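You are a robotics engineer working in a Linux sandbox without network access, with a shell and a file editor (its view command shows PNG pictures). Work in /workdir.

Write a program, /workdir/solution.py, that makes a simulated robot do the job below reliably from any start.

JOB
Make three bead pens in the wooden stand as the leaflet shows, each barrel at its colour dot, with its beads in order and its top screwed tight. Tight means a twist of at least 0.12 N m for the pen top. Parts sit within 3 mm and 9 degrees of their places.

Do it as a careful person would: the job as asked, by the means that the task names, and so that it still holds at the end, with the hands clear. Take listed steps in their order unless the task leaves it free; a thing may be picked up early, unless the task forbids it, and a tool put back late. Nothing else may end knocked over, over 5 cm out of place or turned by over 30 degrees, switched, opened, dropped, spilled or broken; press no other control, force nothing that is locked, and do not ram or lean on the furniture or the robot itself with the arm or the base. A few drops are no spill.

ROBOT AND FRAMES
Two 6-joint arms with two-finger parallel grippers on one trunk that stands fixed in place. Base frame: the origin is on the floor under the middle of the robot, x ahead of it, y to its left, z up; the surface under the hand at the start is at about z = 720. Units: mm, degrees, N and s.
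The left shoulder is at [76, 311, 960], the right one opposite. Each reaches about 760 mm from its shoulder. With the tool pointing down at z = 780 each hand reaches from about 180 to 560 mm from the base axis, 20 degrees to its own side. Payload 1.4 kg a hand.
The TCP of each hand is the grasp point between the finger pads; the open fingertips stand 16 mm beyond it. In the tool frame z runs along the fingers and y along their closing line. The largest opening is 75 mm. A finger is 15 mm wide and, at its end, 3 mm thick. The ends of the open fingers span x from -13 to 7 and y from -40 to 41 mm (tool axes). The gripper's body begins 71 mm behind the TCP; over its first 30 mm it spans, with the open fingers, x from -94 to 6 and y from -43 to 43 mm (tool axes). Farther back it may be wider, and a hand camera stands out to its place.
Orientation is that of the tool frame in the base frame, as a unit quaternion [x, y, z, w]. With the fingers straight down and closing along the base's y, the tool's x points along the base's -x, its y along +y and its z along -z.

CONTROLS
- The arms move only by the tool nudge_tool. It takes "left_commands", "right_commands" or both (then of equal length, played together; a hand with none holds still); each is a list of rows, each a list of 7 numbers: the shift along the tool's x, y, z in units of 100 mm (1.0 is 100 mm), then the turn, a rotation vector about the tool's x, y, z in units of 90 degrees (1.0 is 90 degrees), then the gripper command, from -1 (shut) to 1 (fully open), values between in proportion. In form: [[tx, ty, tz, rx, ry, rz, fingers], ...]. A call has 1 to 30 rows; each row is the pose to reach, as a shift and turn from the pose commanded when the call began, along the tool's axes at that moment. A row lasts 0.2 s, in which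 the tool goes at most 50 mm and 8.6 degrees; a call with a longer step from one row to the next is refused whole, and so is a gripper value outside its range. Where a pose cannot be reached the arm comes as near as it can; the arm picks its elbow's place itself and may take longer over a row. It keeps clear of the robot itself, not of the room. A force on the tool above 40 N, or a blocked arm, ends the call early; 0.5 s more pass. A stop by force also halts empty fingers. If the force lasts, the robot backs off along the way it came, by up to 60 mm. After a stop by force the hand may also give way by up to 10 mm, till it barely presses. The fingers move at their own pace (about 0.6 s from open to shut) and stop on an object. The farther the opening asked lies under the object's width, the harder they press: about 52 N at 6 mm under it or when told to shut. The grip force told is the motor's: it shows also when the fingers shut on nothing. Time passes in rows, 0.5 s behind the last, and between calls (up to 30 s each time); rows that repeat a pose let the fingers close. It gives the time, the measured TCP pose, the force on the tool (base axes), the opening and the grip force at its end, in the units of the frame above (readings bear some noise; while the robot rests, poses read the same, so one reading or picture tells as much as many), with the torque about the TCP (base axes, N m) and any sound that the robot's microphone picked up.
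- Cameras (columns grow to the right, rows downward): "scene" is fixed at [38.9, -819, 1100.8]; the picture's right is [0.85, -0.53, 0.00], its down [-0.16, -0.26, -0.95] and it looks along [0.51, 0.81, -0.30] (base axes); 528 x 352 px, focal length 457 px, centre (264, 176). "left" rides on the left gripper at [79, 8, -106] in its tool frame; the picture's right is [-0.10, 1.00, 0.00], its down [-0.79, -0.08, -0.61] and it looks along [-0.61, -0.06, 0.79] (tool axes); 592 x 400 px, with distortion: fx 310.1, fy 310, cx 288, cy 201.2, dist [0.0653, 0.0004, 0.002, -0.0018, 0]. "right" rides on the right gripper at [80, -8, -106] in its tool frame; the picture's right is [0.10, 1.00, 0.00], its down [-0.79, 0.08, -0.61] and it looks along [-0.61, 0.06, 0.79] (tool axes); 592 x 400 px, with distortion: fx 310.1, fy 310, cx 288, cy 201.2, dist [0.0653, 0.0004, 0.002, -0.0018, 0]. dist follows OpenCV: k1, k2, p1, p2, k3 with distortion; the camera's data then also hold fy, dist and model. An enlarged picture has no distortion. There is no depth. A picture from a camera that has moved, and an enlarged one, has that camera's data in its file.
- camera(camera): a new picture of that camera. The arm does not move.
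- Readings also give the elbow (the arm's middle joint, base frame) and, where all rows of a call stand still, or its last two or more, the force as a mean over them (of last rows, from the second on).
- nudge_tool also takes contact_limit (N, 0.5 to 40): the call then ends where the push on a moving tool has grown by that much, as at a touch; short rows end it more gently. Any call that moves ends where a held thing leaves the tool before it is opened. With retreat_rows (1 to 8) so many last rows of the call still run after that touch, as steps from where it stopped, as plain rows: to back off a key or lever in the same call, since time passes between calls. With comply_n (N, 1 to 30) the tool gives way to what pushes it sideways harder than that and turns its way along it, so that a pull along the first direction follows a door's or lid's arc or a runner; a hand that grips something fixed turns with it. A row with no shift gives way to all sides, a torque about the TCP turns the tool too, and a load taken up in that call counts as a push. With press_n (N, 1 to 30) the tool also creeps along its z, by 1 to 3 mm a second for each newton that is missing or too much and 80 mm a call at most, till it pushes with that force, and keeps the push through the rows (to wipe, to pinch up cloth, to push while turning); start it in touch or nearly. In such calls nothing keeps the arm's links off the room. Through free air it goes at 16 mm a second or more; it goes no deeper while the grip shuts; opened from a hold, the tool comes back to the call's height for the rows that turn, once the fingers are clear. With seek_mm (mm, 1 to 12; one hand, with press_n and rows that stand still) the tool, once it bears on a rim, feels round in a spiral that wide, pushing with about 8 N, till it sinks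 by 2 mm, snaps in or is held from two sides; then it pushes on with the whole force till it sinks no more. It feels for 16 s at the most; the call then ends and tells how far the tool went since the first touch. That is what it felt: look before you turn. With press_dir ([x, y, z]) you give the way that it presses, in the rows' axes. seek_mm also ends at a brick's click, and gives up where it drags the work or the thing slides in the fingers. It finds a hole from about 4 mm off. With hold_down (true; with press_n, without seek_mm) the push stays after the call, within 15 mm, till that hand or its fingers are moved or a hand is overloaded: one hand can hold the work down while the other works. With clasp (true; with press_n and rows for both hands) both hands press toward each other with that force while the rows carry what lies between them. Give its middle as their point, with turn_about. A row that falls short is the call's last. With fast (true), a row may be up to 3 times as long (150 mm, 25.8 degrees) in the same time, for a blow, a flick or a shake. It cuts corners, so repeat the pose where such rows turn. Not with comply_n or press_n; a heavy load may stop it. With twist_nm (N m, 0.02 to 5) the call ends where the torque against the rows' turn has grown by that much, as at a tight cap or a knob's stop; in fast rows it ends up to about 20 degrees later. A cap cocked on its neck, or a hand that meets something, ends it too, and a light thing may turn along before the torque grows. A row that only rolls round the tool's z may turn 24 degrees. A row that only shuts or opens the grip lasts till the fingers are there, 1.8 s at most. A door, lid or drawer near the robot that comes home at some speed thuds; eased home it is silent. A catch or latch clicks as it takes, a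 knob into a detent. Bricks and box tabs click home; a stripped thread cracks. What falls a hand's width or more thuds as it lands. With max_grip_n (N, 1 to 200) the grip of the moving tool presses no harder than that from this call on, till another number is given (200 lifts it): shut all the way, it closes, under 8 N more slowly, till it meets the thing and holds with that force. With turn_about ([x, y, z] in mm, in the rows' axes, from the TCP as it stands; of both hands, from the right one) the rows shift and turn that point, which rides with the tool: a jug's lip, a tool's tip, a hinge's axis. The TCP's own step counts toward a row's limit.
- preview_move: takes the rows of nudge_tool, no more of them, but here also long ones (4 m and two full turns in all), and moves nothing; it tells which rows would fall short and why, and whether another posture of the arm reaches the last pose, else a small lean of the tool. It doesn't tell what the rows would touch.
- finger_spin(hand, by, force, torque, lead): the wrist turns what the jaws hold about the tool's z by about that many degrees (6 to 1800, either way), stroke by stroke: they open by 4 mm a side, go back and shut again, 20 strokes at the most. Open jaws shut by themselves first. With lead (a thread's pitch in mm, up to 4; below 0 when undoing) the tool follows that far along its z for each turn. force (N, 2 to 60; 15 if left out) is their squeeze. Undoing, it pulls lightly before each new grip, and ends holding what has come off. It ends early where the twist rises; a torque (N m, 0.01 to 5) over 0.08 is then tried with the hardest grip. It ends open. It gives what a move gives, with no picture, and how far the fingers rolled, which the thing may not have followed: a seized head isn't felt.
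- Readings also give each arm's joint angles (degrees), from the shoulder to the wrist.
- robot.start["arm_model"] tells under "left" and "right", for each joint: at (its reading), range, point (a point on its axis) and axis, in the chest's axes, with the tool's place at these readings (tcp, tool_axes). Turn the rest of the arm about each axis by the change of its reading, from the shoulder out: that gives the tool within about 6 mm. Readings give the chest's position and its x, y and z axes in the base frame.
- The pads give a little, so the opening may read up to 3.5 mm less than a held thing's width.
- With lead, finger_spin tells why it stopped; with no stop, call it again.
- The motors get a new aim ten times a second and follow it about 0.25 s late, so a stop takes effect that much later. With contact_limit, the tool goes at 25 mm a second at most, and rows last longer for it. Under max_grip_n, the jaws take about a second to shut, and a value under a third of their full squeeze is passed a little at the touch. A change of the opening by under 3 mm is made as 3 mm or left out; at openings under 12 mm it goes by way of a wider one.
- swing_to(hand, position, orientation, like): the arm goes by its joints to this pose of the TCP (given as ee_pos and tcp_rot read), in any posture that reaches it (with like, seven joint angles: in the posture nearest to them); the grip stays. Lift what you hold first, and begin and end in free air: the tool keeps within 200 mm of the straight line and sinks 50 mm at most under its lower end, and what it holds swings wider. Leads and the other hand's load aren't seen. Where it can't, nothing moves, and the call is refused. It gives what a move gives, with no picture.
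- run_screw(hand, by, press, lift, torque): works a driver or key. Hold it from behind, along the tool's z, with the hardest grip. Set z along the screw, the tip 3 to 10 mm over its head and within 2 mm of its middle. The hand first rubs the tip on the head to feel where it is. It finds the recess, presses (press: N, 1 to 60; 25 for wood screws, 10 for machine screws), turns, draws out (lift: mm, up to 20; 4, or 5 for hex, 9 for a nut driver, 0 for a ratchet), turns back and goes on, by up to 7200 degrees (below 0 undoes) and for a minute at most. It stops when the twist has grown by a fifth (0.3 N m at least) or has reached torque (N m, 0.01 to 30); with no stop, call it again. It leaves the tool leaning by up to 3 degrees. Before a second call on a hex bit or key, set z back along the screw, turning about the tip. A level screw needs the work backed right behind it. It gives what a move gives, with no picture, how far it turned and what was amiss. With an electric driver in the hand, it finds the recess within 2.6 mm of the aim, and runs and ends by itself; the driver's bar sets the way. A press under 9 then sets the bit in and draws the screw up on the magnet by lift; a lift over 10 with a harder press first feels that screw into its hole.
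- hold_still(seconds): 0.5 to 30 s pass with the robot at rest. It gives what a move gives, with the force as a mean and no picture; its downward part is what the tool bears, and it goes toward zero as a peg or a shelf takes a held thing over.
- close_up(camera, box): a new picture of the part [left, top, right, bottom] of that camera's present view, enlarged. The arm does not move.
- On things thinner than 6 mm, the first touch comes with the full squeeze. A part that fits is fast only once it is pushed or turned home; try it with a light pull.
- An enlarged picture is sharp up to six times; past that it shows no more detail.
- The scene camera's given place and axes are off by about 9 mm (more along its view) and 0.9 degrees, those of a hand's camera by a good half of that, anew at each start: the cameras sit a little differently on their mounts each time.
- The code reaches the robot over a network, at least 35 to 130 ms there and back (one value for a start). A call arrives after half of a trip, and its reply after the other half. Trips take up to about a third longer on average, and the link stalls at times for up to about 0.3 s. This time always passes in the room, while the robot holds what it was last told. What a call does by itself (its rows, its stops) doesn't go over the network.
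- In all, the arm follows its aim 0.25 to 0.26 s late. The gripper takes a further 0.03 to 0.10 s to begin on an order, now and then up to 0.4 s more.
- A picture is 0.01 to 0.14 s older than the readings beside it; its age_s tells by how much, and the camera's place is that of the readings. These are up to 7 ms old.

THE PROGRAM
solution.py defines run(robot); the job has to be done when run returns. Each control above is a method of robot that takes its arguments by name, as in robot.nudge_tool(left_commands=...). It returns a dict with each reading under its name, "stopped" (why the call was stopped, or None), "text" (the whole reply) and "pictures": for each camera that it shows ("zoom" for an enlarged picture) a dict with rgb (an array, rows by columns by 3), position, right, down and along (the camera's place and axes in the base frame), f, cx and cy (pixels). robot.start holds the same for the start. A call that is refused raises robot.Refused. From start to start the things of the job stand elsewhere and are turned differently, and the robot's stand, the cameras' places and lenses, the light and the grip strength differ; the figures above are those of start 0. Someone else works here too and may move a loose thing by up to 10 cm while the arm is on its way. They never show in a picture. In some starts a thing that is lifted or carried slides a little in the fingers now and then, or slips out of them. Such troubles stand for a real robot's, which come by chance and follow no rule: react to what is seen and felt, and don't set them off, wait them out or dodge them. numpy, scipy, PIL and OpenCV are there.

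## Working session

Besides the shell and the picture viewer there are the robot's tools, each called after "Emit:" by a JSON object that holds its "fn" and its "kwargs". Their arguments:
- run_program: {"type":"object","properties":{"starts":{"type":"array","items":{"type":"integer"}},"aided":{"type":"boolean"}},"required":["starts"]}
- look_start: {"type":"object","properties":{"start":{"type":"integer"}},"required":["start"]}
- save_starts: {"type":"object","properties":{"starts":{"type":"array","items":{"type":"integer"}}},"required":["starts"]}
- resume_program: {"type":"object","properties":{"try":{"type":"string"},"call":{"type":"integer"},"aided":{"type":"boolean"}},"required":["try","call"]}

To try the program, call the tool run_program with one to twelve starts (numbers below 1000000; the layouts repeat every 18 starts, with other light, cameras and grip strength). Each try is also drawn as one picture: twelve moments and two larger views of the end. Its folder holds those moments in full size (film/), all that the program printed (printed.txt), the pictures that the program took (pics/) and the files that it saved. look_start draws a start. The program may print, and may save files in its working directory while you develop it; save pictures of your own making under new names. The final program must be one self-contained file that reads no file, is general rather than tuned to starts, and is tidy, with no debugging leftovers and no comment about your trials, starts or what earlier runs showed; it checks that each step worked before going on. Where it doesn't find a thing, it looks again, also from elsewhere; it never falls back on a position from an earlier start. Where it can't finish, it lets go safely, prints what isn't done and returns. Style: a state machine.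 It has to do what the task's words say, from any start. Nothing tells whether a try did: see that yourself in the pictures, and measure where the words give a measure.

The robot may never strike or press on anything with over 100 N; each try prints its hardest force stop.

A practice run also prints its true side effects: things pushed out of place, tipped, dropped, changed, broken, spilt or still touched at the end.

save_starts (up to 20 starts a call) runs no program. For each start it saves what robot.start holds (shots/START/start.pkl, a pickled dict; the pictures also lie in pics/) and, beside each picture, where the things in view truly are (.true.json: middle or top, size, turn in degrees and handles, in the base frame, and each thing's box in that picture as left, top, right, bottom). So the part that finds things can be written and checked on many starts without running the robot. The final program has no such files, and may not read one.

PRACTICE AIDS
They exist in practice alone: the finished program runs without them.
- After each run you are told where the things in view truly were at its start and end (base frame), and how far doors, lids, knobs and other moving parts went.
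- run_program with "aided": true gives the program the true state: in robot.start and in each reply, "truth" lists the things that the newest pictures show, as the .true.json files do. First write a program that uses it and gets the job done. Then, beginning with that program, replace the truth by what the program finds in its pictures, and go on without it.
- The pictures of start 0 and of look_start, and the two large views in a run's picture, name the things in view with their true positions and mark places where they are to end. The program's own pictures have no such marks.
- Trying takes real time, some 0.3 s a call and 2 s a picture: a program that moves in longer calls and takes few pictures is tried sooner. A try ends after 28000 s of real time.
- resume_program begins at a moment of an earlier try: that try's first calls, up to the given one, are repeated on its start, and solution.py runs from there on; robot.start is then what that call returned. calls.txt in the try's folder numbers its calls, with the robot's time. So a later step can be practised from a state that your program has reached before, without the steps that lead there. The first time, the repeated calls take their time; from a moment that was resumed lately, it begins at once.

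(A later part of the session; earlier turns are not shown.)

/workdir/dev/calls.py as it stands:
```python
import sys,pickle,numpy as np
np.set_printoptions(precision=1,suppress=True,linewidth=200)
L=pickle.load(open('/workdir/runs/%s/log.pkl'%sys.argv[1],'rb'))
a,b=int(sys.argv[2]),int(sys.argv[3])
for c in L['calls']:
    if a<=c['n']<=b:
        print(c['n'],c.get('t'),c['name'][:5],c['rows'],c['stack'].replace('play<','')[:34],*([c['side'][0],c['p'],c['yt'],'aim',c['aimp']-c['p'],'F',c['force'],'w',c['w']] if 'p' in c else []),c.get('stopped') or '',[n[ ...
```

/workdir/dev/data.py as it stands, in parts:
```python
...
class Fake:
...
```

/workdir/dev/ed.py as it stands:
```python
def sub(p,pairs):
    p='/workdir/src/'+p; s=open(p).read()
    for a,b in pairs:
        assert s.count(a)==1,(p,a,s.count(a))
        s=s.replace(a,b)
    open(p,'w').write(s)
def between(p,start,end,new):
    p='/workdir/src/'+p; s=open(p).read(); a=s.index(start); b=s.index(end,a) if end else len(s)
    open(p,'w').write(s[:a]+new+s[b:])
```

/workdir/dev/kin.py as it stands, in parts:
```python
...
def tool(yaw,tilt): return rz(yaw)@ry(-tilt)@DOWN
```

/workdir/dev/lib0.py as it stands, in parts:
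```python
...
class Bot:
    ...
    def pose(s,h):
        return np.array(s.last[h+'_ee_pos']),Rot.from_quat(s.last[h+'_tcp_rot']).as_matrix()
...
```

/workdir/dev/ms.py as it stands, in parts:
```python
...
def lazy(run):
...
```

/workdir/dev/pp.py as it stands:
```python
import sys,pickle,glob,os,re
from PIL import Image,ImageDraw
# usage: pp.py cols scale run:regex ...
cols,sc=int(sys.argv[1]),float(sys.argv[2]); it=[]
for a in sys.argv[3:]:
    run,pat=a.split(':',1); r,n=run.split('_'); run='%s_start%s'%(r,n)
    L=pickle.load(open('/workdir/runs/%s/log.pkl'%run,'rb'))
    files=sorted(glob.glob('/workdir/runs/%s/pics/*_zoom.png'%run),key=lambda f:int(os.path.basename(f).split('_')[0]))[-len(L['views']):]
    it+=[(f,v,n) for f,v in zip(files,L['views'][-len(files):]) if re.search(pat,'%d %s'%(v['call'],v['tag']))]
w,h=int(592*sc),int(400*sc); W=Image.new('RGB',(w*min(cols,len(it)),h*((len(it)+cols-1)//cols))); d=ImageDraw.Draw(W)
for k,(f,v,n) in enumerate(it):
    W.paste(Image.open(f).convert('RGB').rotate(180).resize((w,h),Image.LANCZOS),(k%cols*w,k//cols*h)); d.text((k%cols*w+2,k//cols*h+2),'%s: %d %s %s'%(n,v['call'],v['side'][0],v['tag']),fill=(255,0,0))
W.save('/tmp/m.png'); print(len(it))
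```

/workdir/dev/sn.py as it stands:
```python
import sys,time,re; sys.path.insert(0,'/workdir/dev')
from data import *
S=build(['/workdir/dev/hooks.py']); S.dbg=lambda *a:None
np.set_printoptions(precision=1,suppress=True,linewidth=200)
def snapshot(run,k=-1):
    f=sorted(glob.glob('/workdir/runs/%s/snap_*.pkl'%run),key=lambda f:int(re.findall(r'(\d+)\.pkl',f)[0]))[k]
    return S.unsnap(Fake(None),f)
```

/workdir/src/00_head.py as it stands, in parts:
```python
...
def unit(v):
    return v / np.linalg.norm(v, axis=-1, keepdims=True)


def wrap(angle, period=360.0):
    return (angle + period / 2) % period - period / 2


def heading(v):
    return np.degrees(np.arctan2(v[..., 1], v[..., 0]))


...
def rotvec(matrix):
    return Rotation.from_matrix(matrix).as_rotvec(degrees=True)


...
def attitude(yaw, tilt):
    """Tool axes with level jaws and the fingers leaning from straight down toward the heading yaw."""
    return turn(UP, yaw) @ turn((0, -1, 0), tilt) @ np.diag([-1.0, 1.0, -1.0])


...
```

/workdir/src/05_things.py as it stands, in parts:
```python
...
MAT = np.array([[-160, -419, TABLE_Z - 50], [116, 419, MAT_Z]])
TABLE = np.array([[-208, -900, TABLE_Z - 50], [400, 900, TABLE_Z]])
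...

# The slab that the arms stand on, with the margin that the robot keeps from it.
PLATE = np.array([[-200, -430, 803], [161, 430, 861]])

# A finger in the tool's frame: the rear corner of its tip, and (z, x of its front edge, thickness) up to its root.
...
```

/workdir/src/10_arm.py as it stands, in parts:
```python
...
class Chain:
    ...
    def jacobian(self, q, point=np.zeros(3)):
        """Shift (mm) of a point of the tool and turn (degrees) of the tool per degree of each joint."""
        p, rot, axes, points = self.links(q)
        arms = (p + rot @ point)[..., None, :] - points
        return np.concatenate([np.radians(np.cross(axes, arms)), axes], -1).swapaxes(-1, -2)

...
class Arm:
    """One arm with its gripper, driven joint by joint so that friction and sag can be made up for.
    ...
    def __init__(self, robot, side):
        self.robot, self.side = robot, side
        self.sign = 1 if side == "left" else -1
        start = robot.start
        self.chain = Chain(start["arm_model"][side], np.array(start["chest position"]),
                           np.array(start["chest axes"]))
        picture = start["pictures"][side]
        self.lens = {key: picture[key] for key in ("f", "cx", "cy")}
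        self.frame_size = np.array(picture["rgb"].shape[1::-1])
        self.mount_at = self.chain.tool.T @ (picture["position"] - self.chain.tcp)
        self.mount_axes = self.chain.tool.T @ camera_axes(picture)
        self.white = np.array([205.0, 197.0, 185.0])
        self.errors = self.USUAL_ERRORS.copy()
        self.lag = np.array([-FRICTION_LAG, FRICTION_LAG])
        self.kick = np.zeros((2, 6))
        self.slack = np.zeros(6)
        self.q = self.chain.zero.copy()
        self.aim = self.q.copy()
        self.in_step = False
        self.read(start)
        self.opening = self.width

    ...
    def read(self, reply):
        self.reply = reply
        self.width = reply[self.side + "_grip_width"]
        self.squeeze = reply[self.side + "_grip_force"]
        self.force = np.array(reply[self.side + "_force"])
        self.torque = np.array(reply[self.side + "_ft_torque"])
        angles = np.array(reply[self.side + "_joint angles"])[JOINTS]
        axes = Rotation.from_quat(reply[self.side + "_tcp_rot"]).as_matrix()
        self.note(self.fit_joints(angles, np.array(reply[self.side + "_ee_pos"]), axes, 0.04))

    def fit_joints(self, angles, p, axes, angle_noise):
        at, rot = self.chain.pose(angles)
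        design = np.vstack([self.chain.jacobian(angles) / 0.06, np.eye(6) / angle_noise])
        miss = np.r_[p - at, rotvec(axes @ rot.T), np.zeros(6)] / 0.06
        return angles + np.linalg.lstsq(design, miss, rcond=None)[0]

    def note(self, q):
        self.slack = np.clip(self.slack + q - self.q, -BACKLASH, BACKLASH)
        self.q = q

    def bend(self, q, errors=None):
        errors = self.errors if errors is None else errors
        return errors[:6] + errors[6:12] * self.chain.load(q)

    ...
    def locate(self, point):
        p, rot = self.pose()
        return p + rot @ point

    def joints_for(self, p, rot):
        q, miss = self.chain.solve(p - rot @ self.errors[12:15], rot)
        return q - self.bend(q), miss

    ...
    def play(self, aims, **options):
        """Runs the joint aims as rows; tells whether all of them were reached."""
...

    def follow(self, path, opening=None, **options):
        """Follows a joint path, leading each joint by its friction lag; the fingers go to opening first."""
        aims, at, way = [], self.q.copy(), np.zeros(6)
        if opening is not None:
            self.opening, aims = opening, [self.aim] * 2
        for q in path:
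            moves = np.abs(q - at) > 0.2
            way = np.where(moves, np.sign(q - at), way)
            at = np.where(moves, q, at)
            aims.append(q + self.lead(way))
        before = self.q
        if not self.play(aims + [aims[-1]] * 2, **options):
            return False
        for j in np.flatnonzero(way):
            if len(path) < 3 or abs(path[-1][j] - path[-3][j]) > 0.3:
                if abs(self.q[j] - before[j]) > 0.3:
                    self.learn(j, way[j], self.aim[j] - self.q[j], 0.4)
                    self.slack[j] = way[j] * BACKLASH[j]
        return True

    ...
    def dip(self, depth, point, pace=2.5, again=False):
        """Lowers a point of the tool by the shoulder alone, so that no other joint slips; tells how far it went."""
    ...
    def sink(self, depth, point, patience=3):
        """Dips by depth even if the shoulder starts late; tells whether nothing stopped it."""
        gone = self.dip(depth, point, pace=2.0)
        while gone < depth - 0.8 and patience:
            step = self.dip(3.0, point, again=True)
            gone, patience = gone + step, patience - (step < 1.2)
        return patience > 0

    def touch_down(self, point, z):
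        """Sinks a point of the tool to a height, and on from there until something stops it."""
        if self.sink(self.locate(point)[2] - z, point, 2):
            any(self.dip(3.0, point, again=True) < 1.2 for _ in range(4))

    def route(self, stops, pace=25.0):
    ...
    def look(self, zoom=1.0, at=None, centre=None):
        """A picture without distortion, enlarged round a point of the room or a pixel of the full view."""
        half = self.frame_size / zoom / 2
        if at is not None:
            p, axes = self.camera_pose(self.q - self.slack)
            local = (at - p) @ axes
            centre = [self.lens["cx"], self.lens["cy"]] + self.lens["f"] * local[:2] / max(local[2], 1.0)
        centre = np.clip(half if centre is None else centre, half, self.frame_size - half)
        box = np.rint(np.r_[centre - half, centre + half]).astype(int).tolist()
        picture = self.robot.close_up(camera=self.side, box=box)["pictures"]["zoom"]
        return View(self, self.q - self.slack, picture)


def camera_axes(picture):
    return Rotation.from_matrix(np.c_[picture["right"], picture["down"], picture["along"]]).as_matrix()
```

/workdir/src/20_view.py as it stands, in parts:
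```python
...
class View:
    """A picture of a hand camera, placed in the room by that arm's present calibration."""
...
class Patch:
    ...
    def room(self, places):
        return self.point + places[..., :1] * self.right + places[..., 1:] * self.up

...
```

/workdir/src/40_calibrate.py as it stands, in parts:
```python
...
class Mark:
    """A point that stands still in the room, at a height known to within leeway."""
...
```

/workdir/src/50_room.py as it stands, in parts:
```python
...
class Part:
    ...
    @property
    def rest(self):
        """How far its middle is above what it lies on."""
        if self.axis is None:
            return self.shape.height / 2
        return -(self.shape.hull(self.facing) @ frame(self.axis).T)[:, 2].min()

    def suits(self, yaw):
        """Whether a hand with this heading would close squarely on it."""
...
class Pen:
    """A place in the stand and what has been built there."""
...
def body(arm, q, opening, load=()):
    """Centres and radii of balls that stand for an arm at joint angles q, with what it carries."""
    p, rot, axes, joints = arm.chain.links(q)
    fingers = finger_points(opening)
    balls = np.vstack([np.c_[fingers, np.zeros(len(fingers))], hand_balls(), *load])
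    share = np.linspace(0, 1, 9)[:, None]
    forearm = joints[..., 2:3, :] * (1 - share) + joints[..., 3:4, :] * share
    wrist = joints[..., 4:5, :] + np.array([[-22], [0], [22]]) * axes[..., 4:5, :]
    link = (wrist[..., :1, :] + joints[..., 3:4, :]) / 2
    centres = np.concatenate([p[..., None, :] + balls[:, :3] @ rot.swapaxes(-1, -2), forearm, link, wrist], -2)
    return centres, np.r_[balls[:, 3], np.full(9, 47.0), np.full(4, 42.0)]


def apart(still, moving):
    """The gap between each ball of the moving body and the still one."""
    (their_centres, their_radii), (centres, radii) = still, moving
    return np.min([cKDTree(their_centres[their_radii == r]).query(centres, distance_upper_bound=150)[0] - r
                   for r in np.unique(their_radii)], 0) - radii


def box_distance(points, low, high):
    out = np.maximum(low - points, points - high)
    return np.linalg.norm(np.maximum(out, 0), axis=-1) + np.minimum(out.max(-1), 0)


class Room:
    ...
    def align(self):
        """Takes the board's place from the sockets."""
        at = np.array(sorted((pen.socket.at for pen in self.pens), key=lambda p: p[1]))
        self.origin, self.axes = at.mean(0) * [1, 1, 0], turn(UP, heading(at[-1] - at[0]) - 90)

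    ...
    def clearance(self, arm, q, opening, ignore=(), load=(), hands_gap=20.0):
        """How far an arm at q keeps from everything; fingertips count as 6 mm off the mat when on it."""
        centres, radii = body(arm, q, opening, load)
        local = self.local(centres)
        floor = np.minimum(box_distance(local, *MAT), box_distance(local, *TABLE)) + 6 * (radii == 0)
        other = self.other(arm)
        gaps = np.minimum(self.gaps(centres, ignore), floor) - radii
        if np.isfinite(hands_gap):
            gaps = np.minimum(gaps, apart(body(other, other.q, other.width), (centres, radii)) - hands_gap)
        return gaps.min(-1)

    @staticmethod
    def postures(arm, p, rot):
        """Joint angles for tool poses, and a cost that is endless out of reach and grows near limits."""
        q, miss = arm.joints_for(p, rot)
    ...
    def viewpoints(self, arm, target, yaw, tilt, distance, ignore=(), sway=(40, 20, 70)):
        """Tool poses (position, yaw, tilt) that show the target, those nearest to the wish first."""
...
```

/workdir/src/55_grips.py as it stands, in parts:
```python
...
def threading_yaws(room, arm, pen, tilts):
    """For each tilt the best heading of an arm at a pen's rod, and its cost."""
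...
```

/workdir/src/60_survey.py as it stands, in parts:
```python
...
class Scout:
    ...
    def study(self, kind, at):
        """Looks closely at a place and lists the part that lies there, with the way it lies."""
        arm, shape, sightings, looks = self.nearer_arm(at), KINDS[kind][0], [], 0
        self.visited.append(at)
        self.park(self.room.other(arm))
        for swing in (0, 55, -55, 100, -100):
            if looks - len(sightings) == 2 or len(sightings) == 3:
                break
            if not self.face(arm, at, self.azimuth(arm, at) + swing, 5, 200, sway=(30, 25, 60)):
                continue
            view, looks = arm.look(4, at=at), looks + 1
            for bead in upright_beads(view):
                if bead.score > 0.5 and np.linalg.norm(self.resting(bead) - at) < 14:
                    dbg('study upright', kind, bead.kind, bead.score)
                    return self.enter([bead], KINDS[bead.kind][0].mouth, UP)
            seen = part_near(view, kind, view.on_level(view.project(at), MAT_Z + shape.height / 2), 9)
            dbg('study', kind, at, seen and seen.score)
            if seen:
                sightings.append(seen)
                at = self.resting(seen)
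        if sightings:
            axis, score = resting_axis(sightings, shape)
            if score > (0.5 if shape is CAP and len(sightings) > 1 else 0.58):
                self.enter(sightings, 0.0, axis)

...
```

```bash
cd /workdir; cat > /tmp/e1.py <<'EOF'
import sys; sys.path.insert(0,'/workdir/dev')
from ed import *
sub('10_arm.py',[
('''        if self.sink(self.locate(point)[2] - z, point, 2):
            any(self.dip(3.0, point, again=True) < 1.2 for _ in range(4))
''','''        self.dip(self.locate(point)[2] - z, point, pace=2.0)
        stalls = 0
        while stalls < (1 if self.force[2] > 3.5 else 3) and self.locate(point)[2] > z - 12:
            stalls = stalls + 1 if self.dip(3.0, point, again=True) < 1.2 else 0
'''),
('''        return View(self, self.q - self.slack, picture)
''','''        rot = camera_axes(picture) @ self.mount_axes.T
        self.note(self.fit_joints(self.q, picture["position"] - rot @ self.mount_at, rot, 1.0))
        return View(self, self.q - self.slack, picture)
'''),
])
sub('05_things.py',[
('''# The slab that the arms stand on, with the margin that the robot keeps from it.
PLATE = np.array([[-200, -430, 803], [161, 430, 861]])
''','''# The slab that the arms stand on, and how far from it the robot wants its readings to stay.
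PLATE = np.array([[-194, -424, 809], [155, 424, 855]])
PLATE_MARGIN = 11.0
'''),
])
sub('50_room.py',[
('np.full(4, 42.0)]','np.full(4, 40.0)]'),
('''        """How far an arm at q keeps from everything; fingertips count as 6 mm off the mat when on it."""
        centres, radii = body(arm, q, opening, load)
        local = self.local(centres)
        floor = np.minimum(box_distance(local, *MAT), box_distance(local, *TABLE)) + 6 * (radii == 0)
        other = self.other(arm)
        gaps = np.minimum(self.gaps(centres, ignore), floor) - radii
        if np.isfinite(hands_gap):
            gaps = np.minimum(gaps, apart(body(other, other.q, other.width), (centres, radii)) - hands_gap)
        return gaps.min(-1)
''','''        """How far an arm at q keeps from everything; fingertips count as 6 mm off the mat when on it.

        The robot keeps clear of itself by its readings, so these count for the plate and the other arm.
        """
        centres, radii = body(arm, q + arm.bend(q), opening, load)
        local = self.local(centres)
        floor = np.minimum(box_distance(local, *MAT), box_distance(local, *TABLE)) + 6 * (radii == 0)
        as_read, other = body(arm, q, opening, load), self.other(arm)
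        gaps = np.minimum.reduce([self.gaps(centres, ignore), floor, box_distance(as_read[0], *PLATE) - PLATE_MARGIN])
        if np.isfinite(hands_gap):
            gaps = np.minimum(gaps, apart(body(other, other.q, other.width), as_read) + radii - hands_gap)
        return (gaps - radii).min(-1)
'''),
])
sub('60_survey.py',[('5, 200, sway=(30, 25, 60))','5, 200, sway=(30, 45, 60))')])
EOF
python3 /tmp/e1.py; cat dev/data.py | head -60; cat > /tmp/t1.py <<'EOF'
import sys; sys.path.insert(0,'/workdir/dev')
from ms import *
L,V,view=lazy('035_start45'); d=[]
for c in list(V)[::3]:
    f,v=V[c]; arm=S.Arm(Fake(L['start']),v['side']); pic=v['pic']
    rot=S.camera_axes(pic)@arm.mount_axes.T
    last=[x for x in L['calls'] if x['n']<c and x.get('side')==v['side'] and 'q' in x][-1]
    q=arm.fit_joints(last['q'],pic['position']-rot@arm.mount_at,rot,1.0); d.append(q-last['q'])
d=np.array(d); np.set_printoptions(precision=3); print(np.median(d,0),np.quantile(np.abs(d),[.5,.9,.99,1],axis=0))
EOF
python3 /tmp/t1.py
```

```text
import sys,pickle,glob,json,os
import numpy as np
from PIL import Image
sys.path.insert(0,'/workdir')
def build(extra=()):
    src=''.join(open(f).read() for f in sorted(glob.glob('/workdir/src/[0-8]*.py'))+list(extra))
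    open('/tmp/S_%d.py'%os.getpid(),'w').write(src)
    import importlib.util
    sp=importlib.util.spec_from_file_location('S','/tmp/S_%d.py'%os.getpid()); m=importlib.util.module_from_spec(sp); sys.modules['S']=m; sp.loader.exec_module(m)
    return m
class Fake:
    class Refused(Exception): pass
    def __init__(s,start): s.start=start
def truth(n):
    out={}
    for f in glob.glob('/workdir/shots/%d/pics/*.true.json'%(n%18)):
        for t in json.load(open(f))['things']:
            out[(t['name'],tuple(t['centre']))]=t
    return list(out.values())
def load(S,folder,own=False):
    L=pickle.load(open(folder+'/log.pkl','rb'))
    for pic in L['start']['pictures'].values():
        if pic['rgb'] is None: pic['rgb']=np.zeros((400,592,3),np.uint8)
    robot=Fake(L['start'])
    arms={h:S.Arm(robot,h) for h in ('left','right')}
    files=sorted(glob.glob(folder+'/pics/*_zoom.png'),key=lambda f:int(os.path.basename(f).split('_')[0]))
    views=[]
    for f,v in zip(files[-len(L['views']):],L['views']):
        pic=dict(v['pic'],rgb=np.array(Image.open(f).convert('RGB')))
        if own: arms[v['side']].errors=v['errors']; arms[v['side']].white=v['white']
        w=S.View(arms[v['side']],v['q'],pic); w.tag=v['tag']; w.file=f; w.width=v['width']; w.meta=v
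        views.append(w)
    return L,arms,views
def calibrated(S,n):
    L,arms,views=load(S,'/workdir/runs/011_start%d'%n)
    for h in arms: arms[h].white=S.mat_colour([v for v in views if v.arm.side==h and v.tag=='wide'])
    seen=[]; tips=[]
    for v in views:
        if v.tag=='tips': tips+=[S.fingertip(v,s,v.width) for s in (-1,1)]
        else: seen+=S.sockets(v)+(S.upright_beads(v))
    for gate in (1000,8):
        cal=S.Calibration(list(arms.values()))
        for s in tips:
            if s: cal.add(s,None,0.1)
        marks=[]
        for s in seen:
            if gate>100 and s.kind in('white','gold'): continue
            s.view.place(); s.anchor=s.view.on_level(s.pixel,s.anchor[2])
            near=[m for k,m in marks if k==s.kind and np.linalg.norm(m.at-s.anchor)<gate]
            if not near: marks.append((s.kind,S.Mark(s.anchor,0.3))); near=[marks[-1][1]]
            cal.add(s,near[0],0.4 if s.view.tag=='tile' else 0.6)
        cal.solve(12)
    for v in views: v.place()
    return arms,views,marks,cal
[ 0.01   0.052 -0.01  -0.023 -0.005 -0.003] [[0.05  0.063 0.089 0.044 0.036 0.035]
 [0.102 0.289 0.381 0.143 0.133 0.097]
 [0.134 0.32  0.525 0.402 0.266 0.218]
 [0.142 0.353 0.588 0.426 0.295 0.244]]
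```

```bash
cd /workdir; cat > /tmp/t1.py <<'EOF'
import sys; sys.path.insert(0,'/workdir/dev')
from ms import *
np.set_printoptions(precision=3)
for run in ('035_start45','035_start42'):
    L,V,view=lazy(run); D={}
    print(V[list(V)[5]][1]['pic'])
    for c in list(V):
        f,v=V[c]; arm=S.Arm(Fake(L['start']),v['side']); pic=v['pic']
        rot=S.camera_axes(pic)@arm.mount_axes.T
        last=[x for x in L['calls'] if x['n']<c and x.get('side')==v['side'] and 'q' in x][-1]
        q=arm.fit_joints(last['q'],pic['position']-rot@arm.mount_at,rot,1.0)
        D.setdefault((v['tag'],v['side'],last['stack'].split('<')[1]),[]).append(np.r_[arm.chain.pose(q)[0]-arm.chain.pose(last['q'])[0],q-last['q']])
    for k,d in D.items():
        d=np.array(d)
        if len(d)>5: print(k,len(d),'med',np.median(d[:,:3],0),'q90',np.quantile(np.linalg.norm(d[:,:3],axis=1),[.5,.9,1]),np.median(np.abs(d[:,3:]),0))
EOF
python3 /tmp/t1.py
```

```text
{'position': array([ 280.4,  401.3, 1034.9]), 'right': array([-0.283,  0.959, -0.003]), 'down': array([0.764, 0.227, 0.604]), 'along': array([ 0.58 ,  0.169, -0.797]), 'f': 756.2, 'cx': 567.5, 'cy': 479.9, 'age_s': 0.044}
('sweep', 'left', 'follow') 15 med [-0.176 -0.056 -0.32 ] q90 [0.431 1.393 1.685] [0.027 0.041 0.041 0.078 0.032 0.032]
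('sweep', 'right', 'follow') 15 med [ 0.36  -0.282 -0.101] q90 [0.628 1.922 2.214] [0.057 0.058 0.123 0.025 0.041 0.032]
('study', 'left', 'follow') 15 med [-0.599  0.046 -0.415] q90 [0.672 1.119 2.932] [0.048 0.054 0.032 0.038 0.016 0.054]
('check', 'right', 'follow') 13 med [1.999 1.069 0.823] q90 [2.354 3.62  4.18 ] [0.045 0.327 0.483 0.068 0.134 0.074]
('reach_for', 'left', 'follow') 20 med [-0.325 -0.071 -0.301] q90 [0.516 0.821 0.931] [0.03  0.036 0.039 0.027 0.021 0.028]
('straddle', 'left', 'dip') 22 med [-0.403 -0.197 -0.353] q90 [0.704 0.936 1.121] [0.044 0.041 0.031 0.033 0.024 0.025]
('measure', 'left', 'follow') 27 med [-0.393 -0.476 -0.25 ] q90 [1.49  4.934 5.131] [0.074 0.069 0.19  0.065 0.044 0.069]
('measure', 'right', 'follow') 46 med [1.476 0.373 0.084] q90 [1.593 2.447 3.98 ] [0.073 0.243 0.288 0.059 0.092 0.057]
('measure', 'left', 'trim') 17 med [-0.353 -0.099 -0.405] q90 [0.558 0.731 0.863] [0.031 0.021 0.034 0.041 0.028 0.016]
('measure', 'left', 'dip') 12 med [-0.451 -0.153 -0.452] q90 [0.678 1.048 1.762] [0.04  0.038 0.072 0.036 0.012 0.021]
{'position': array([ 139.3,  344.9, 1038. ]), 'right': array([-0.312,  0.95 , -0.004]), 'down': array([0.749, 0.248, 0.615]), 'along': array([ 0.585,  0.189, -0.789]), 'f': 756.2, 'cx': 567.5, 'cy': 479.9, 'age_s': 0.073}
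('sweep', 'left', 'follow') 15 med [ 0.263  0.034 -0.048] q90 [0.326 0.59  0.627] [0.047 0.037 0.039 0.033 0.026 0.05 ]
('sweep', 'right', 'follow') 15 med [-0.015  0.556  0.513] q90 [0.673 1.747 1.761] [0.069 0.072 0.076 0.068 0.021 0.068]
('study', 'left', 'follow') 12 med [ 0.392  0.014 -0.084] q90 [0.43  0.817 0.878] [0.03  0.052 0.046 0.03  0.013 0.043]
('study', 'right', 'follow') 24 med [-0.332 -0.019 -0.143] q90 [0.977 1.174 1.38 ] [0.225 0.036 0.061 0.07  0.022 0.201]
('measure_barrel', 'left', 'follow') 6 med [ 0.943 -0.267 -0.176] q90 [1.067 1.292 1.326] [0.081 0.14  0.059 0.231 0.025 0.026]
('check', 'right', 'follow') 13 med [-0.736  1.306  0.654] q90 [2.651 4.425 4.688] [0.224 0.066 0.166 0.078 0.094 0.14 ]
('reach_for', 'left', 'follow') 15 med [ 0.51   0.062 -0.012] q90 [0.517 0.919 0.997] [0.047 0.039 0.066 0.039 0.017 0.028]
('straddle', 'left', 'dip') 14 med [ 0.533  0.111 -0.102] q90 [0.579 0.778 0.935] [0.061 0.053 0.05  0.036 0.019 0.029]
('measure', 'left', 'follow') 14 med [ 0.328  0.301 -0.786] q90 [0.984 1.279 1.398] [0.069 0.108 0.046 0.021 0.02  0.051]
('measure', 'right', 'follow') 39 med [-0.375  1.198  1.055] q90 [1.647 3.    4.236] [0.211 0.045 0.173 0.087 0.116 0.156]
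('measure', 'left', 'dip') 12 med [ 0.542  0.2   -0.197] q90 [0.689 0.743 0.77 ] [0.064 0.079 0.078 0.044 0.018 0.042]
('measure', 'left', 'trim') 13 med [ 0.467  0.228 -0.09 ] q90 [0.544 0.754 0.97 ] [0.062 0.054 0.052 0.053 0.017 0.02 ]
('reach_for', 'right', 'follow') 7 med [-0.157  0.315 -0.343] q90 [0.471 0.657 0.662] [0.076 0.037 0.068 0.112 0.045 0.022]
('straddle', 'right', 'dip') 28 med [-0.227  0.442 -0.302] q90 [0.608 0.79  0.842] [0.087 0.037 0.054 0.1   0.042 0.078]
('STATE', 'left', 'follow') 23 med [ 0.305  0.045 -0.059] q90 [0.379 0.476 0.591] [0.022 0.052 0.074 0.032 0.011 0.052]
```

```bash
cd /workdir; cat > /tmp/e1.py <<'EOF'
import sys; sys.path.insert(0,'/workdir/dev')
from ed import *
sub('10_arm.py',[
('''        picture = start["pictures"][side]
''','''        picture, tool = start["pictures"][side], Rotation.from_quat(start[side + "_tcp_rot"]).as_matrix()
'''),
('''        self.mount_at = self.chain.tool.T @ (picture["position"] - self.chain.tcp)
        self.mount_axes = self.chain.tool.T @ camera_axes(picture)
''','''        self.mount_at = tool.T @ (picture["position"] - np.array(start[side + "_ee_pos"]))
        self.mount_axes = tool.T @ camera_axes(picture)
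'''),
('''        self.note(self.fit_joints(self.q, picture["position"] - rot @ self.mount_at, rot, 1.0))
''','''        p = picture["position"] - rot @ self.mount_at
        if np.linalg.norm(p - self.chain.pose(self.q)[0]) > 0.45:
            self.note(self.fit_joints(self.q, p, rot, 1.0))
'''),
('''        """A picture without distortion, enlarged round a point of the room or a pixel of the full view."""
''','''        """A picture without distortion, enlarged round a point of the room or a pixel of the full view.

        The camera's place that comes with it tells if the arm has crept on since its last call.
        """
'''),
])
EOF
python3 /tmp/e1.py; python3 /tmp/t1.py | grep -v position
```

```text
('sweep', 'left', 'follow') 15 med [-0.178 -0.083 -0.242] q90 [0.371 1.354 1.649] [0.026 0.015 0.084 0.033 0.095 0.079]
('sweep', 'right', 'follow') 15 med [ 0.198 -0.308  0.084] q90 [0.568 1.763 2.052] [0.047 0.08  0.04  0.048 0.034 0.034]
('study', 'left', 'follow') 15 med [-0.655  0.05  -0.316] q90 [0.676 1.111 2.918] [0.032 0.016 0.093 0.051 0.045 0.037]
('check', 'right', 'follow') 13 med [1.901 0.866 0.851] q90 [2.192 3.473 4.011] [0.059 0.278 0.4   0.127 0.148 0.082]
('reach_for', 'left', 'follow') 20 med [-0.377 -0.078 -0.213] q90 [0.454 0.834 0.909] [0.028 0.029 0.098 0.07  0.069 0.06 ]
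('straddle', 'left', 'dip') 22 med [-0.445 -0.195 -0.265] q90 [0.674 0.933 1.195] [0.026 0.022 0.091 0.07  0.069 0.049]
('measure', 'left', 'follow') 27 med [-0.45  -0.457 -0.165] q90 [1.435 4.893 5.087] [0.041 0.082 0.248 0.118 0.09  0.062]
('measure', 'right', 'follow') 46 med [1.401 0.164 0.141] q90 [1.491 2.298 3.811] [0.092 0.19  0.196 0.101 0.103 0.069]
('measure', 'left', 'trim') 17 med [-0.404 -0.099 -0.318] q90 [0.54  0.701 0.834] [0.013 0.033 0.108 0.025 0.068 0.065]
('measure', 'left', 'dip') 12 med [-0.5   -0.149 -0.36 ] q90 [0.656 1.039 1.682] [0.024 0.042 0.148 0.044 0.082 0.052]
('sweep', 'left', 'follow') 15 med [ 0.293  0.125 -0.365] q90 [0.53  0.858 0.892] [0.078 0.086 0.054 0.089 0.079 0.083]
('sweep', 'right', 'follow') 15 med [-0.056  0.513  0.294] q90 [0.702 1.678 1.684] [0.096 0.064 0.079 0.036 0.074 0.114]
('study', 'left', 'follow') 12 med [ 0.361  0.09  -0.389] q90 [0.559 1.007 1.092] [0.069 0.041 0.07  0.104 0.051 0.052]
('study', 'right', 'follow') 24 med [-0.408 -0.022 -0.331] q90 [0.963 1.166 1.398] [0.203 0.034 0.073 0.09  0.047 0.196]
('measure_barrel', 'left', 'follow') 6 med [ 1.089 -0.369 -0.45 ] q90 [1.335 1.437 1.45 ] [0.103 0.23  0.095 0.255 0.114 0.061]
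('check', 'right', 'follow') 13 med [-0.704  1.374  0.444] q90 [2.588 4.343 4.625] [0.267 0.086 0.176 0.051 0.179 0.196]
('reach_for', 'left', 'follow') 15 med [ 0.53   0.13  -0.326] q90 [0.644 1.126 1.188] [0.097 0.072 0.04  0.145 0.084 0.049]
('straddle', 'left', 'dip') 14 med [ 0.545  0.211 -0.418] q90 [0.762 0.985 1.108] [0.106 0.079 0.031 0.126 0.087 0.065]
('measure', 'left', 'follow') 14 med [ 0.401  0.365 -1.096] q90 [1.23  1.585 1.686] [0.11  0.107 0.043 0.102 0.091 0.083]
('measure', 'right', 'follow') 39 med [-0.354  1.267  0.844] q90 [1.591 2.91  4.155] [0.257 0.034 0.164 0.066 0.216 0.205]
('measure', 'left', 'dip') 12 med [ 0.592  0.28  -0.512] q90 [0.888 0.972 0.989] [0.104 0.084 0.047 0.092 0.089 0.073]
('measure', 'left', 'trim') 13 med [ 0.534  0.307 -0.406] q90 [0.719 1.004 1.095] [0.103 0.076 0.021 0.088 0.092 0.056]
('reach_for', 'right', 'follow') 7 med [-0.289  0.253 -0.514] q90 [0.632 0.769 0.834] [0.112 0.057 0.095 0.152 0.034 0.076]
('straddle', 'right', 'dip') 28 med [-0.364  0.379 -0.464] q90 [0.723 0.906 0.973] [0.122 0.078 0.073 0.134 0.031 0.13 ]
('STATE', 'left', 'follow') 23 med [ 0.249  0.158 -0.364] q90 [0.515 0.729 0.769] [0.048 0.031 0.127 0.154 0.055 0.074]
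```

```bash
cd /workdir; cat > /tmp/t2.py <<'EOF'
import sys; sys.path.insert(0,'/workdir/dev')
from ms import *
np.set_printoptions(precision=2)
for run in ('035_start45','035_start42','035_start44','035_start36'):
    L,V,view=lazy(run); D={}
    for h in('left','right'):
        arm=S.Arm(Fake(L['start']),h); print(run,h,arm.mount_at,L['start']['pictures'][h]['position'],L['start'][h+'_ee_pos'])
        M=[]
        for c in list(V):
            f,v=V[c]; pic=v['pic']
            if v['side']!=h: continue
            last=[x for x in L['calls'] if x['n']<c and x.get('side')==v['side'] and 'q' in x][-1]
            if last['stack'].split('<')[1] not in('trim','dip'): continue
            p,rot=arm.chain.pose(last['q']); M.append(np.r_[rot.T@(pic['position']-p),S.rotvec(arm.mount_axes.T@rot.T@S.camera_axes(pic))])
        M=np.array(M)
        if len(M): print('   ',len(M),np.median(M,0),np.median(np.abs(M-np.median(M,0)),0))
EOF
python3 /tmp/t2.py
```

```text
035_start45 left [  79.66    8.   -106.45] [ 238.4  242.6 1061. ] [318.0, 234.6, 954.5]
    52 [  79.99    7.87 -106.31    0.02   -0.11    0.  ] [0.09 0.11 0.1  0.02 0.02 0.02]
035_start45 right [  78.41   -7.81 -106.77] [ 191.3  -26.6 1063.6] [268.5, -16.9, 956.1]
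    12 [  78.68   -8.48 -106.41   -0.04   -0.04    0.01] [0.04 0.14 0.14 0.02 0.01 0.01]
035_start42 left [  79.04    7.23 -106.44] [ 223.2  336.8 1123.4] [302.1, 329.0, 1016.9]
    39 [  79.05    7.86 -105.89   -0.05   -0.03   -0.05] [0.1  0.12 0.07 0.02 0.02 0.01]
035_start42 right [  80.7    -7.85 -107.03] [ 188.3  -17.8 1064.6] [266.7, -9.6, 955.9]
    29 [  80.67   -7.25 -106.59    0.03   -0.05   -0.03] [0.07 0.11 0.15 0.01 0.01 0.03]
035_start44 left [  79.31    7.54 -105.74] [ 207.6  364.3 1060.9] [286.8, 356.5, 955.1]
    51 [  78.96    7.92 -105.86   -0.     -0.05   -0.09] [0.08 0.25 0.12 0.03 0.02 0.02]
035_start44 right [  80.54   -8.08 -106.53] [ 190.4  -21.9 1062. ] [271.0, -12.8, 955.6]
    8 [  80.09   -6.96 -107.21   -0.      0.07    0.05] [0.16 0.13 0.17 0.01 0.01 0.01]
035_start36 left [  79.79    7.2  -106.14] [ 236.3  536.2 1062.1] [316.8, 530.6, 956.4]
    22 [  79.56    7.36 -106.09    0.14   -0.12   -0.05] [0.13 0.06 0.08 0.01 0.02 0.02]
035_start36 right [  80.01   -7.14 -106.56] [ 232.  -124.1 1062.9] [311.5, -115.1, 956.1]
    32 [  78.95   -6.97 -106.66    0.03   -0.05    0.06] [0.13 0.11 0.11 0.02 0.02 0.03]
```

```bash
cd /workdir; cat > /tmp/e1.py <<'EOF'
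import sys; sys.path.insert(0,'/workdir/dev')
from ed import *
sub('10_arm.py',[
('''        rot = camera_axes(picture) @ self.mount_axes.T
        p = picture["position"] - rot @ self.mount_at
        if np.linalg.norm(p - self.chain.pose(self.q)[0]) > 0.45:
            self.note(self.fit_joints(self.q, p, rot, 1.0))
''',''),
('''        """A picture without distortion, enlarged round a point of the room or a pixel of the full view.

        The camera's place that comes with it tells if the arm has crept on since its last call.
        """
''','''        """A picture without distortion, enlarged round a point of the room or a pixel of the full view."""
        self.rest()
'''),
('''    def follow(self, path''','''    def rest(self):
        """Lets the arm come to rest after a longer move, and reads where it has got to."""
        if self.creeping:
            self.read(self.robot.hold_still(seconds=0.5))
            self.creeping = False

    def follow(self, path'''),
('''        before = self.q
        if not self.play(aims + [aims[-1]] * 2''','''        before, self.creeping = self.q, True
        if not self.play(aims + [aims[-1]] * 2'''),
('''        self.in_step = False
        self.read(start)''','''        self.in_step = self.creeping = False
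        self.read(start)'''),
('''        self.note(self.fit_joints(angles, np.array(reply[self.side + "_ee_pos"]), axes, 0.04))

    def fit_joints(self, angles, p, axes, angle_noise):
        at, rot = self.chain.pose(angles)
        design = np.vstack([self.chain.jacobian(angles) / 0.06, np.eye(6) / angle_noise])
''','''        self.note(self.fit_joints(angles, np.array(reply[self.side + "_ee_pos"]), axes))

    def fit_joints(self, angles, p, axes):
        """The joint angles that agree best with their own readings and with that of the tool's pose."""
        at, rot = self.chain.pose(angles)
        design = np.vstack([self.chain.jacobian(angles) / 0.06, np.eye(6) / 0.04])
'''),
])
EOF
python3 /tmp/e1.py; python3 dev/calls.py 035_start45 300 345 | cut -c1-200
```

```text
300 489.8 nudge 4 dip<straddle<take<fetch l [ 422.9 -169.4  746.7] [-53.2  26.2] aim [ 3.7 -6.  19.4] F [ 2.5 -3.8 -2.1] w 25.2  
301 491.4 nudge 5 follow<go<hover<straddle l [ 415.6 -156.8  745.4] [-52.9  25.1] aim [ 1.9 -6.  14.9] F [ 5.7 -7.2 -1.7] w 25.2  
302 492.6 nudge 3 trim<settle<hover<straddle l [ 414.8 -157.6  748. ] [-53.   25.4] aim [ 0.8 -3.8  6.8] F [ 3.5 -4.5  0.2] w 25.2  
303 494.1 nudge 4 dip<sink<touch_down<straddle l [ 414.1 -157.2  745.9] [-53.1  25.3] aim [-2.7 -0.2 -7.8] F [0.7 0.  0.5] w 25.2  
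304 495.3 nudge 3 dip<sink<touch_down<straddle l [ 413.6 -157.2  744.9] [-53.1  25.3] aim [-2.8  0.7 -9.7] F [-3.8  6.3  1.1] w 25.2  
305 496.5 nudge 3 dip<sink<touch_down<straddle l [ 413.7 -157.5  744.2] [-53.1  25.2] aim [ -3.7   1.9 -11.9] F [-1.6  2.   2.2] w 25.2  
306 None close 0 look<straddle<take<fetch<run  
307 498.1 nudge 4 dip<straddle<take<fetch l [ 413.9 -157.8  745.6] [-53.1  25.3] aim [ 2.9 -6.6 19.3] F [ 1.2 -0.6 -1.2] w 25.2  
308 500.0 nudge 6 trim<settle<hover<straddle l [ 419.  -163.   749.2] [-53.  27.] aim [-0.3 -2.7  6.4] F [ 3.  -4.3 -1.9] w 25.2  
309 501.8 nudge 6 trim<settle<hover<straddle l [ 418.3 -161.7  748.5] [-53.   26.6] aim [-0.7 -2.4  6.9] F [ 1.2  0.5 -1.4] w 25.2  
310 503.3 nudge 4 dip<sink<touch_down<straddle l [ 417.6 -160.7  746.1] [-53.   26.4] aim [-3.2  0.8 -8.6] F [-0.8  2.1  0.9] w 25.2  
311 504.5 nudge 3 dip<sink<touch_down<straddle l [ 417.4 -160.6  745.9] [-53.   26.4] aim [ -3.7   1.6 -11.3] F [-1.3  4.1  0.6] w 25.2  
312 505.7 nudge 3 dip<sink<touch_down<straddle l [ 417.  -160.1  743.8] [-53.   26.2] aim [ -4.    2.  -12.2] F [-2.6  5.4  2. ] w 25.2  
313 506.9 nudge 3 dip<<genexpr><touch_down<straddle l [ 417.2 -160.3  743.8] [-53.   26.2] aim [ -4.9   3.1 -15.1] F [-0.5  0.9  3.2] w 25.2  
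314 None close 0 look<straddle<take<fetch<run  
315 508.3 nudge 3 grip<take<fetch<run l [ 417.2 -160.5  744.1] [-53.   26.3] aim [-0.2 -2.8  2.5] F [0.5 1.4 0.1] w 16.4  
316 509.9 nudge 5 follow<go<shift<take l [ 417.7 -160.4  750.2] [-52.9  26.1] aim [ 5.6 -6.5 24.9] F [ 0.9 -1.7 -1.9] w 16.4  
317 511.8 nudge 6 follow<go<shift<take l [ 417.8 -160.5  783.4] [-52.9  26.4] aim [ 4.  -6.7 25.2] F [ 0.4  1.3 -2.5] w 16.4  
318 517.5 nudge 24 follow<travel<thread<place l [501.9 178.2 922.1] [-25.8  27. ] aim [ 1.8 -1.3 -2.5] F [-4.3  1.1 -1.2] w 16.0  
319 519.6 nudge 7 follow<go<thread<place l [500.6 179.6 904.2] [-25.5  26.6] aim [ -1.4  -2.2 -12. ] F [1.  0.5 1.3] w 16.0  
320 526.4 nudge 30 follow<travel<face<watch r [477.2  48.1 943.2] [67.3 52.1] aim [ 3.6 10.1 -0.3] F [-4.  -2.9 -0.6] w 30.4  
321 527.6 nudge 3 follow<travel<face<watch r [471.   74.3 944.5] [70.5 54.1] aim [ 2.9  7.6 -2.3] F [-3.1 -2.6 -0.7] w 30.4  
322 None close 0 look<measure<line_up<thread<place  
323 None close 0 look<measure<line_up<thread<place  
324 529.4 nudge 4 follow<go<hover<line_up l [502.7 178.5 896.3] [-25.5  26.6] aim [ -2.6  -1.8 -12.6] F [0.5 0.  1.9] w 16.0  
325 531.7 nudge 6 trim<settle<hover<line_up l [499.5 177.7 888.9] [-25.8  25.8] aim [ 2.4 -4.4  4.9] F [-2.6  0.  -1.9] w 15.2  
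326 533.0 nudge 3 trim<settle<hover<line_up l [503.5 176.8 896.5] [-25.8  26.9] aim [-0.2 -3.  -0.2] F [-1.8  1.6 -0.6] w 15.2  
327 534.2 nudge 3 trim<settle<hover<line_up l [500.  176.  890.8] [-25.9  25.7] aim [ 2.9 -1.5  4.2] F [ 1.7 -0.1 -0.3] w 15.2  
328 535.4 nudge 3 trim<settle<hover<line_up l [500.7 177.3 893.2] [-25.7  25.9] aim [ 1.6 -1.8  2.9] F [ 1.9 -0.5  0.2] w 15.2  
329 536.6 nudge 3 trim<settle<hover<line_up l [500.6 177.3 893.1] [-25.7  25.9] aim [ 1.8 -1.1  2.9] F [ 1.5  0.3 -0.4] w 15.2  
330 537.9 nudge 3 trim<settle<hover<line_up l [501.4 177.8 893.3] [-25.6  26. ] aim [ 1.1 -1.5  2.8] F [-0.1  0.4  0.3] w 15.2  
331 539.1 nudge 3 trim<settle<hover<line_up l [501.2 177.2 893.3] [-25.7  26.1] aim [ 1.5 -1.   2.8] F [-0.5  0.5 -0.3] w 15.2  
332 None close 0 look<measure<line_up<thread<place  
333 None close 0 look<measure<line_up<thread<place  
334 540.7 nudge 3 trim<settle<hover<line_up l [501.  176.6 888.6] [-25.8  25.7] aim [ 1.9 -0.5  6.8] F [ 1.8 -0.3 -0.6] w 15.2  
335 541.9 nudge 3 trim<settle<hover<line_up l [501.9 176.7 893.6] [-25.7  26.3] aim [ 1.3 -0.3  2.3] F [ 0.3 -1.   0.3] w 15.2  
336 None close 0 look<measure<line_up<thread<place  
337 None close 0 look<measure<line_up<thread<place  
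338 544.6 nudge 8 dip<sink<thread<place l [500.1 177.2 881.7] [-25.7  24.8] aim [-0.4  0.1 -8.4] F [-3.8  0.8  0.4] w 15.2  
339 545.8 nudge 3 dip<sink<thread<place l [499.2 177.4 877.4] [-25.7  24.3] aim [-0.1 -0.  -6.9] F [-4.1  0.2  0.7] w 15.2  
340 None close 0 look<measure<thread<place<run  
341 None close 0 look<measure<thread<place<run  
342 547.4 nudge 3 grip<thread<place<run l [499.1 177.5 877.4] [-25.7  24.2] aim [ 1.  -1.1 -0.2] F [-1.5  0.7 -0.5] w 28.4  
343 549.2 nudge 6 follow<go<shift<thread l [484.9 182.2 908.6] [-25.9  24.6] aim [-2.6  5.4  6.5] F [ 3.7 -1.9 -0.4] w 28.4  
344 None close 0 look<check<run<run<<module>  
345 556.4 nudge 22 follow<travel<park<fetch r [ 255.5 -409.3  963.6] [-19.9   5.2] aim [-6.2 -1.6 -3.3] F [ 2.8 -1.3  1.3] w 30.4  
```

```bash
cd /workdir; cat > /tmp/t3.py <<'EOF'
import sys; sys.path.insert(0,'/workdir/dev')
from ms import *
import itertools
j=snapshot('035_start44'); room=j.room
for a in j.arms: a.errors=S.Arm.USUAL_ERRORS.copy(); a.opening=a.width=28
room.parts=[]
wish,sway,dist=float(sys.argv[1]),eval(sys.argv[2]),float(sys.argv[3])
for x,y in((365,-50),(365,100),(415,0),(465,50),(515,-100),(515,100),(565,50)):
    room.pens=[S.Pen(c,S.Mark([x,y+(1-i)*70,765],1),True,3) for i,c in enumerate(S.LEAFLET)]; room.align(); out=[]
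    for pen in room.pens:
        for arm in j.arms:
            for tilt in (10,30):
                yaw,cost=S.threading_yaws(room,arm,pen,[tilt])[tilt]
                if not np.isfinite(cost): out.append('   --     '); continue
                rot=S.attitude(yaw,tilt); arm.q=arm.joints_for(pen.tip+14*S.UP-rot@[2,0,12],rot)[0]
                w=room.other(arm); v=next(room.viewpoints(w,pen.tip,yaw+wish*arm.sign,48,dist,ignore=[pen],sway=sway),None)
                if v is None: out.append('  none    '); continue
                r=S.attitude(*v[1:]); eye=v[0]+r@w.mount_at; d=pen.tip-eye
                out.append('%s%3d/%2d/%3d'%(arm.side[0],S.wrap(S.heading(d)-yaw)*arm.sign,np.degrees(np.arcsin(-S.unit(d)[2])),np.linalg.norm(d)))
    print(x,y,' '.join(out))
EOF
python3 /tmp/t3.py 58 "(28,18,70)" 250
```

```text
365 -50 l 59/16/285 l 59/16/285 r 66/16/249 r 59/16/284 l 59/16/285 l 59/16/285 r 66/16/249 r 59/16/285    --      l 59/16/285 r 66/16/249 r 59/16/284
365 100 l 59/16/285 l 59/16/285    --      r 59/16/284 l 59/16/285 l 59/16/285    --      r 59/16/284 l 59/16/285 l 59/16/285 r 66/16/249 r 59/16/284
415 0 l 59/16/285 l 59/16/285    --      r 59/16/284 l 59/16/285 l 59/16/285 r 66/16/249 r 59/16/284    --      l 59/16/285 r 66/16/249 r 59/16/284
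465 50 l 59/16/285 l 59/16/285    --      r 67/22/285 l 59/16/285 l 59/16/285    --      r 59/16/284    --      l 59/16/285    --      r 59/16/284
515 -100    --      l 59/16/285    --      r 59/16/284    --         --         --      r 59/16/284    --         --      r 66/16/249 r 59/16/284
515 100 l 59/16/285 l 59/16/285    --         --         --      l 59/16/285    --         --         --      l 59/16/285    --      r 59/16/284
565 50    --      l 59/16/285    --         --         --      l 59/16/285    --         --         --         --         --      r 59/16/284
```

```bash
cd /workdir; grep -n "TROUBLE\|STATE" runs/035_start51/dbg.txt | head -12; grep -n "TROUBLE" runs/035_start45/dbg.txt | head; python3 dev/pp.py 4 0.6 035_51:'take_barrel|measure_barrel' 035_45:'hold_barrel' 035_44:'hold_barrel' 035_42:'hold_barrel'
```

```text
1:   0 STATE look_round None None 0.00
14:  71 STATE choose None None 104.70
15:  71 STATE locate pink barrel 104.70
16:  71 STATE fetch_barrel pink barrel 104.70
18:  78 STATE place pink barrel 124.00
24:  95 STATE check pink barrel 153.00
25:  96 STATE choose pink barrel 153.00
26:  96 STATE locate teal barrel 153.00
27:  96 STATE fetch_barrel teal barrel 153.00
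28:  99 TROUBLE the teal barrel is not where it was
29:  99 STATE recover teal barrel 163.50
30:  99 STATE locate teal barrel 163.50
270: 644 TROUBLE the left fingers are not to be seen
286: 676 TROUBLE the left fingers are not to be seen
302: 712 TROUBLE the left fingers are not to be seen
318: 746 TROUBLE the left fingers are not to be seen
361: 820 TROUBLE the fingers did not close on the top part
403: 869 TROUBLE the teal barrel is not to be seen
409: 880 TROUBLE the teal barrel is not to be seen
19
```

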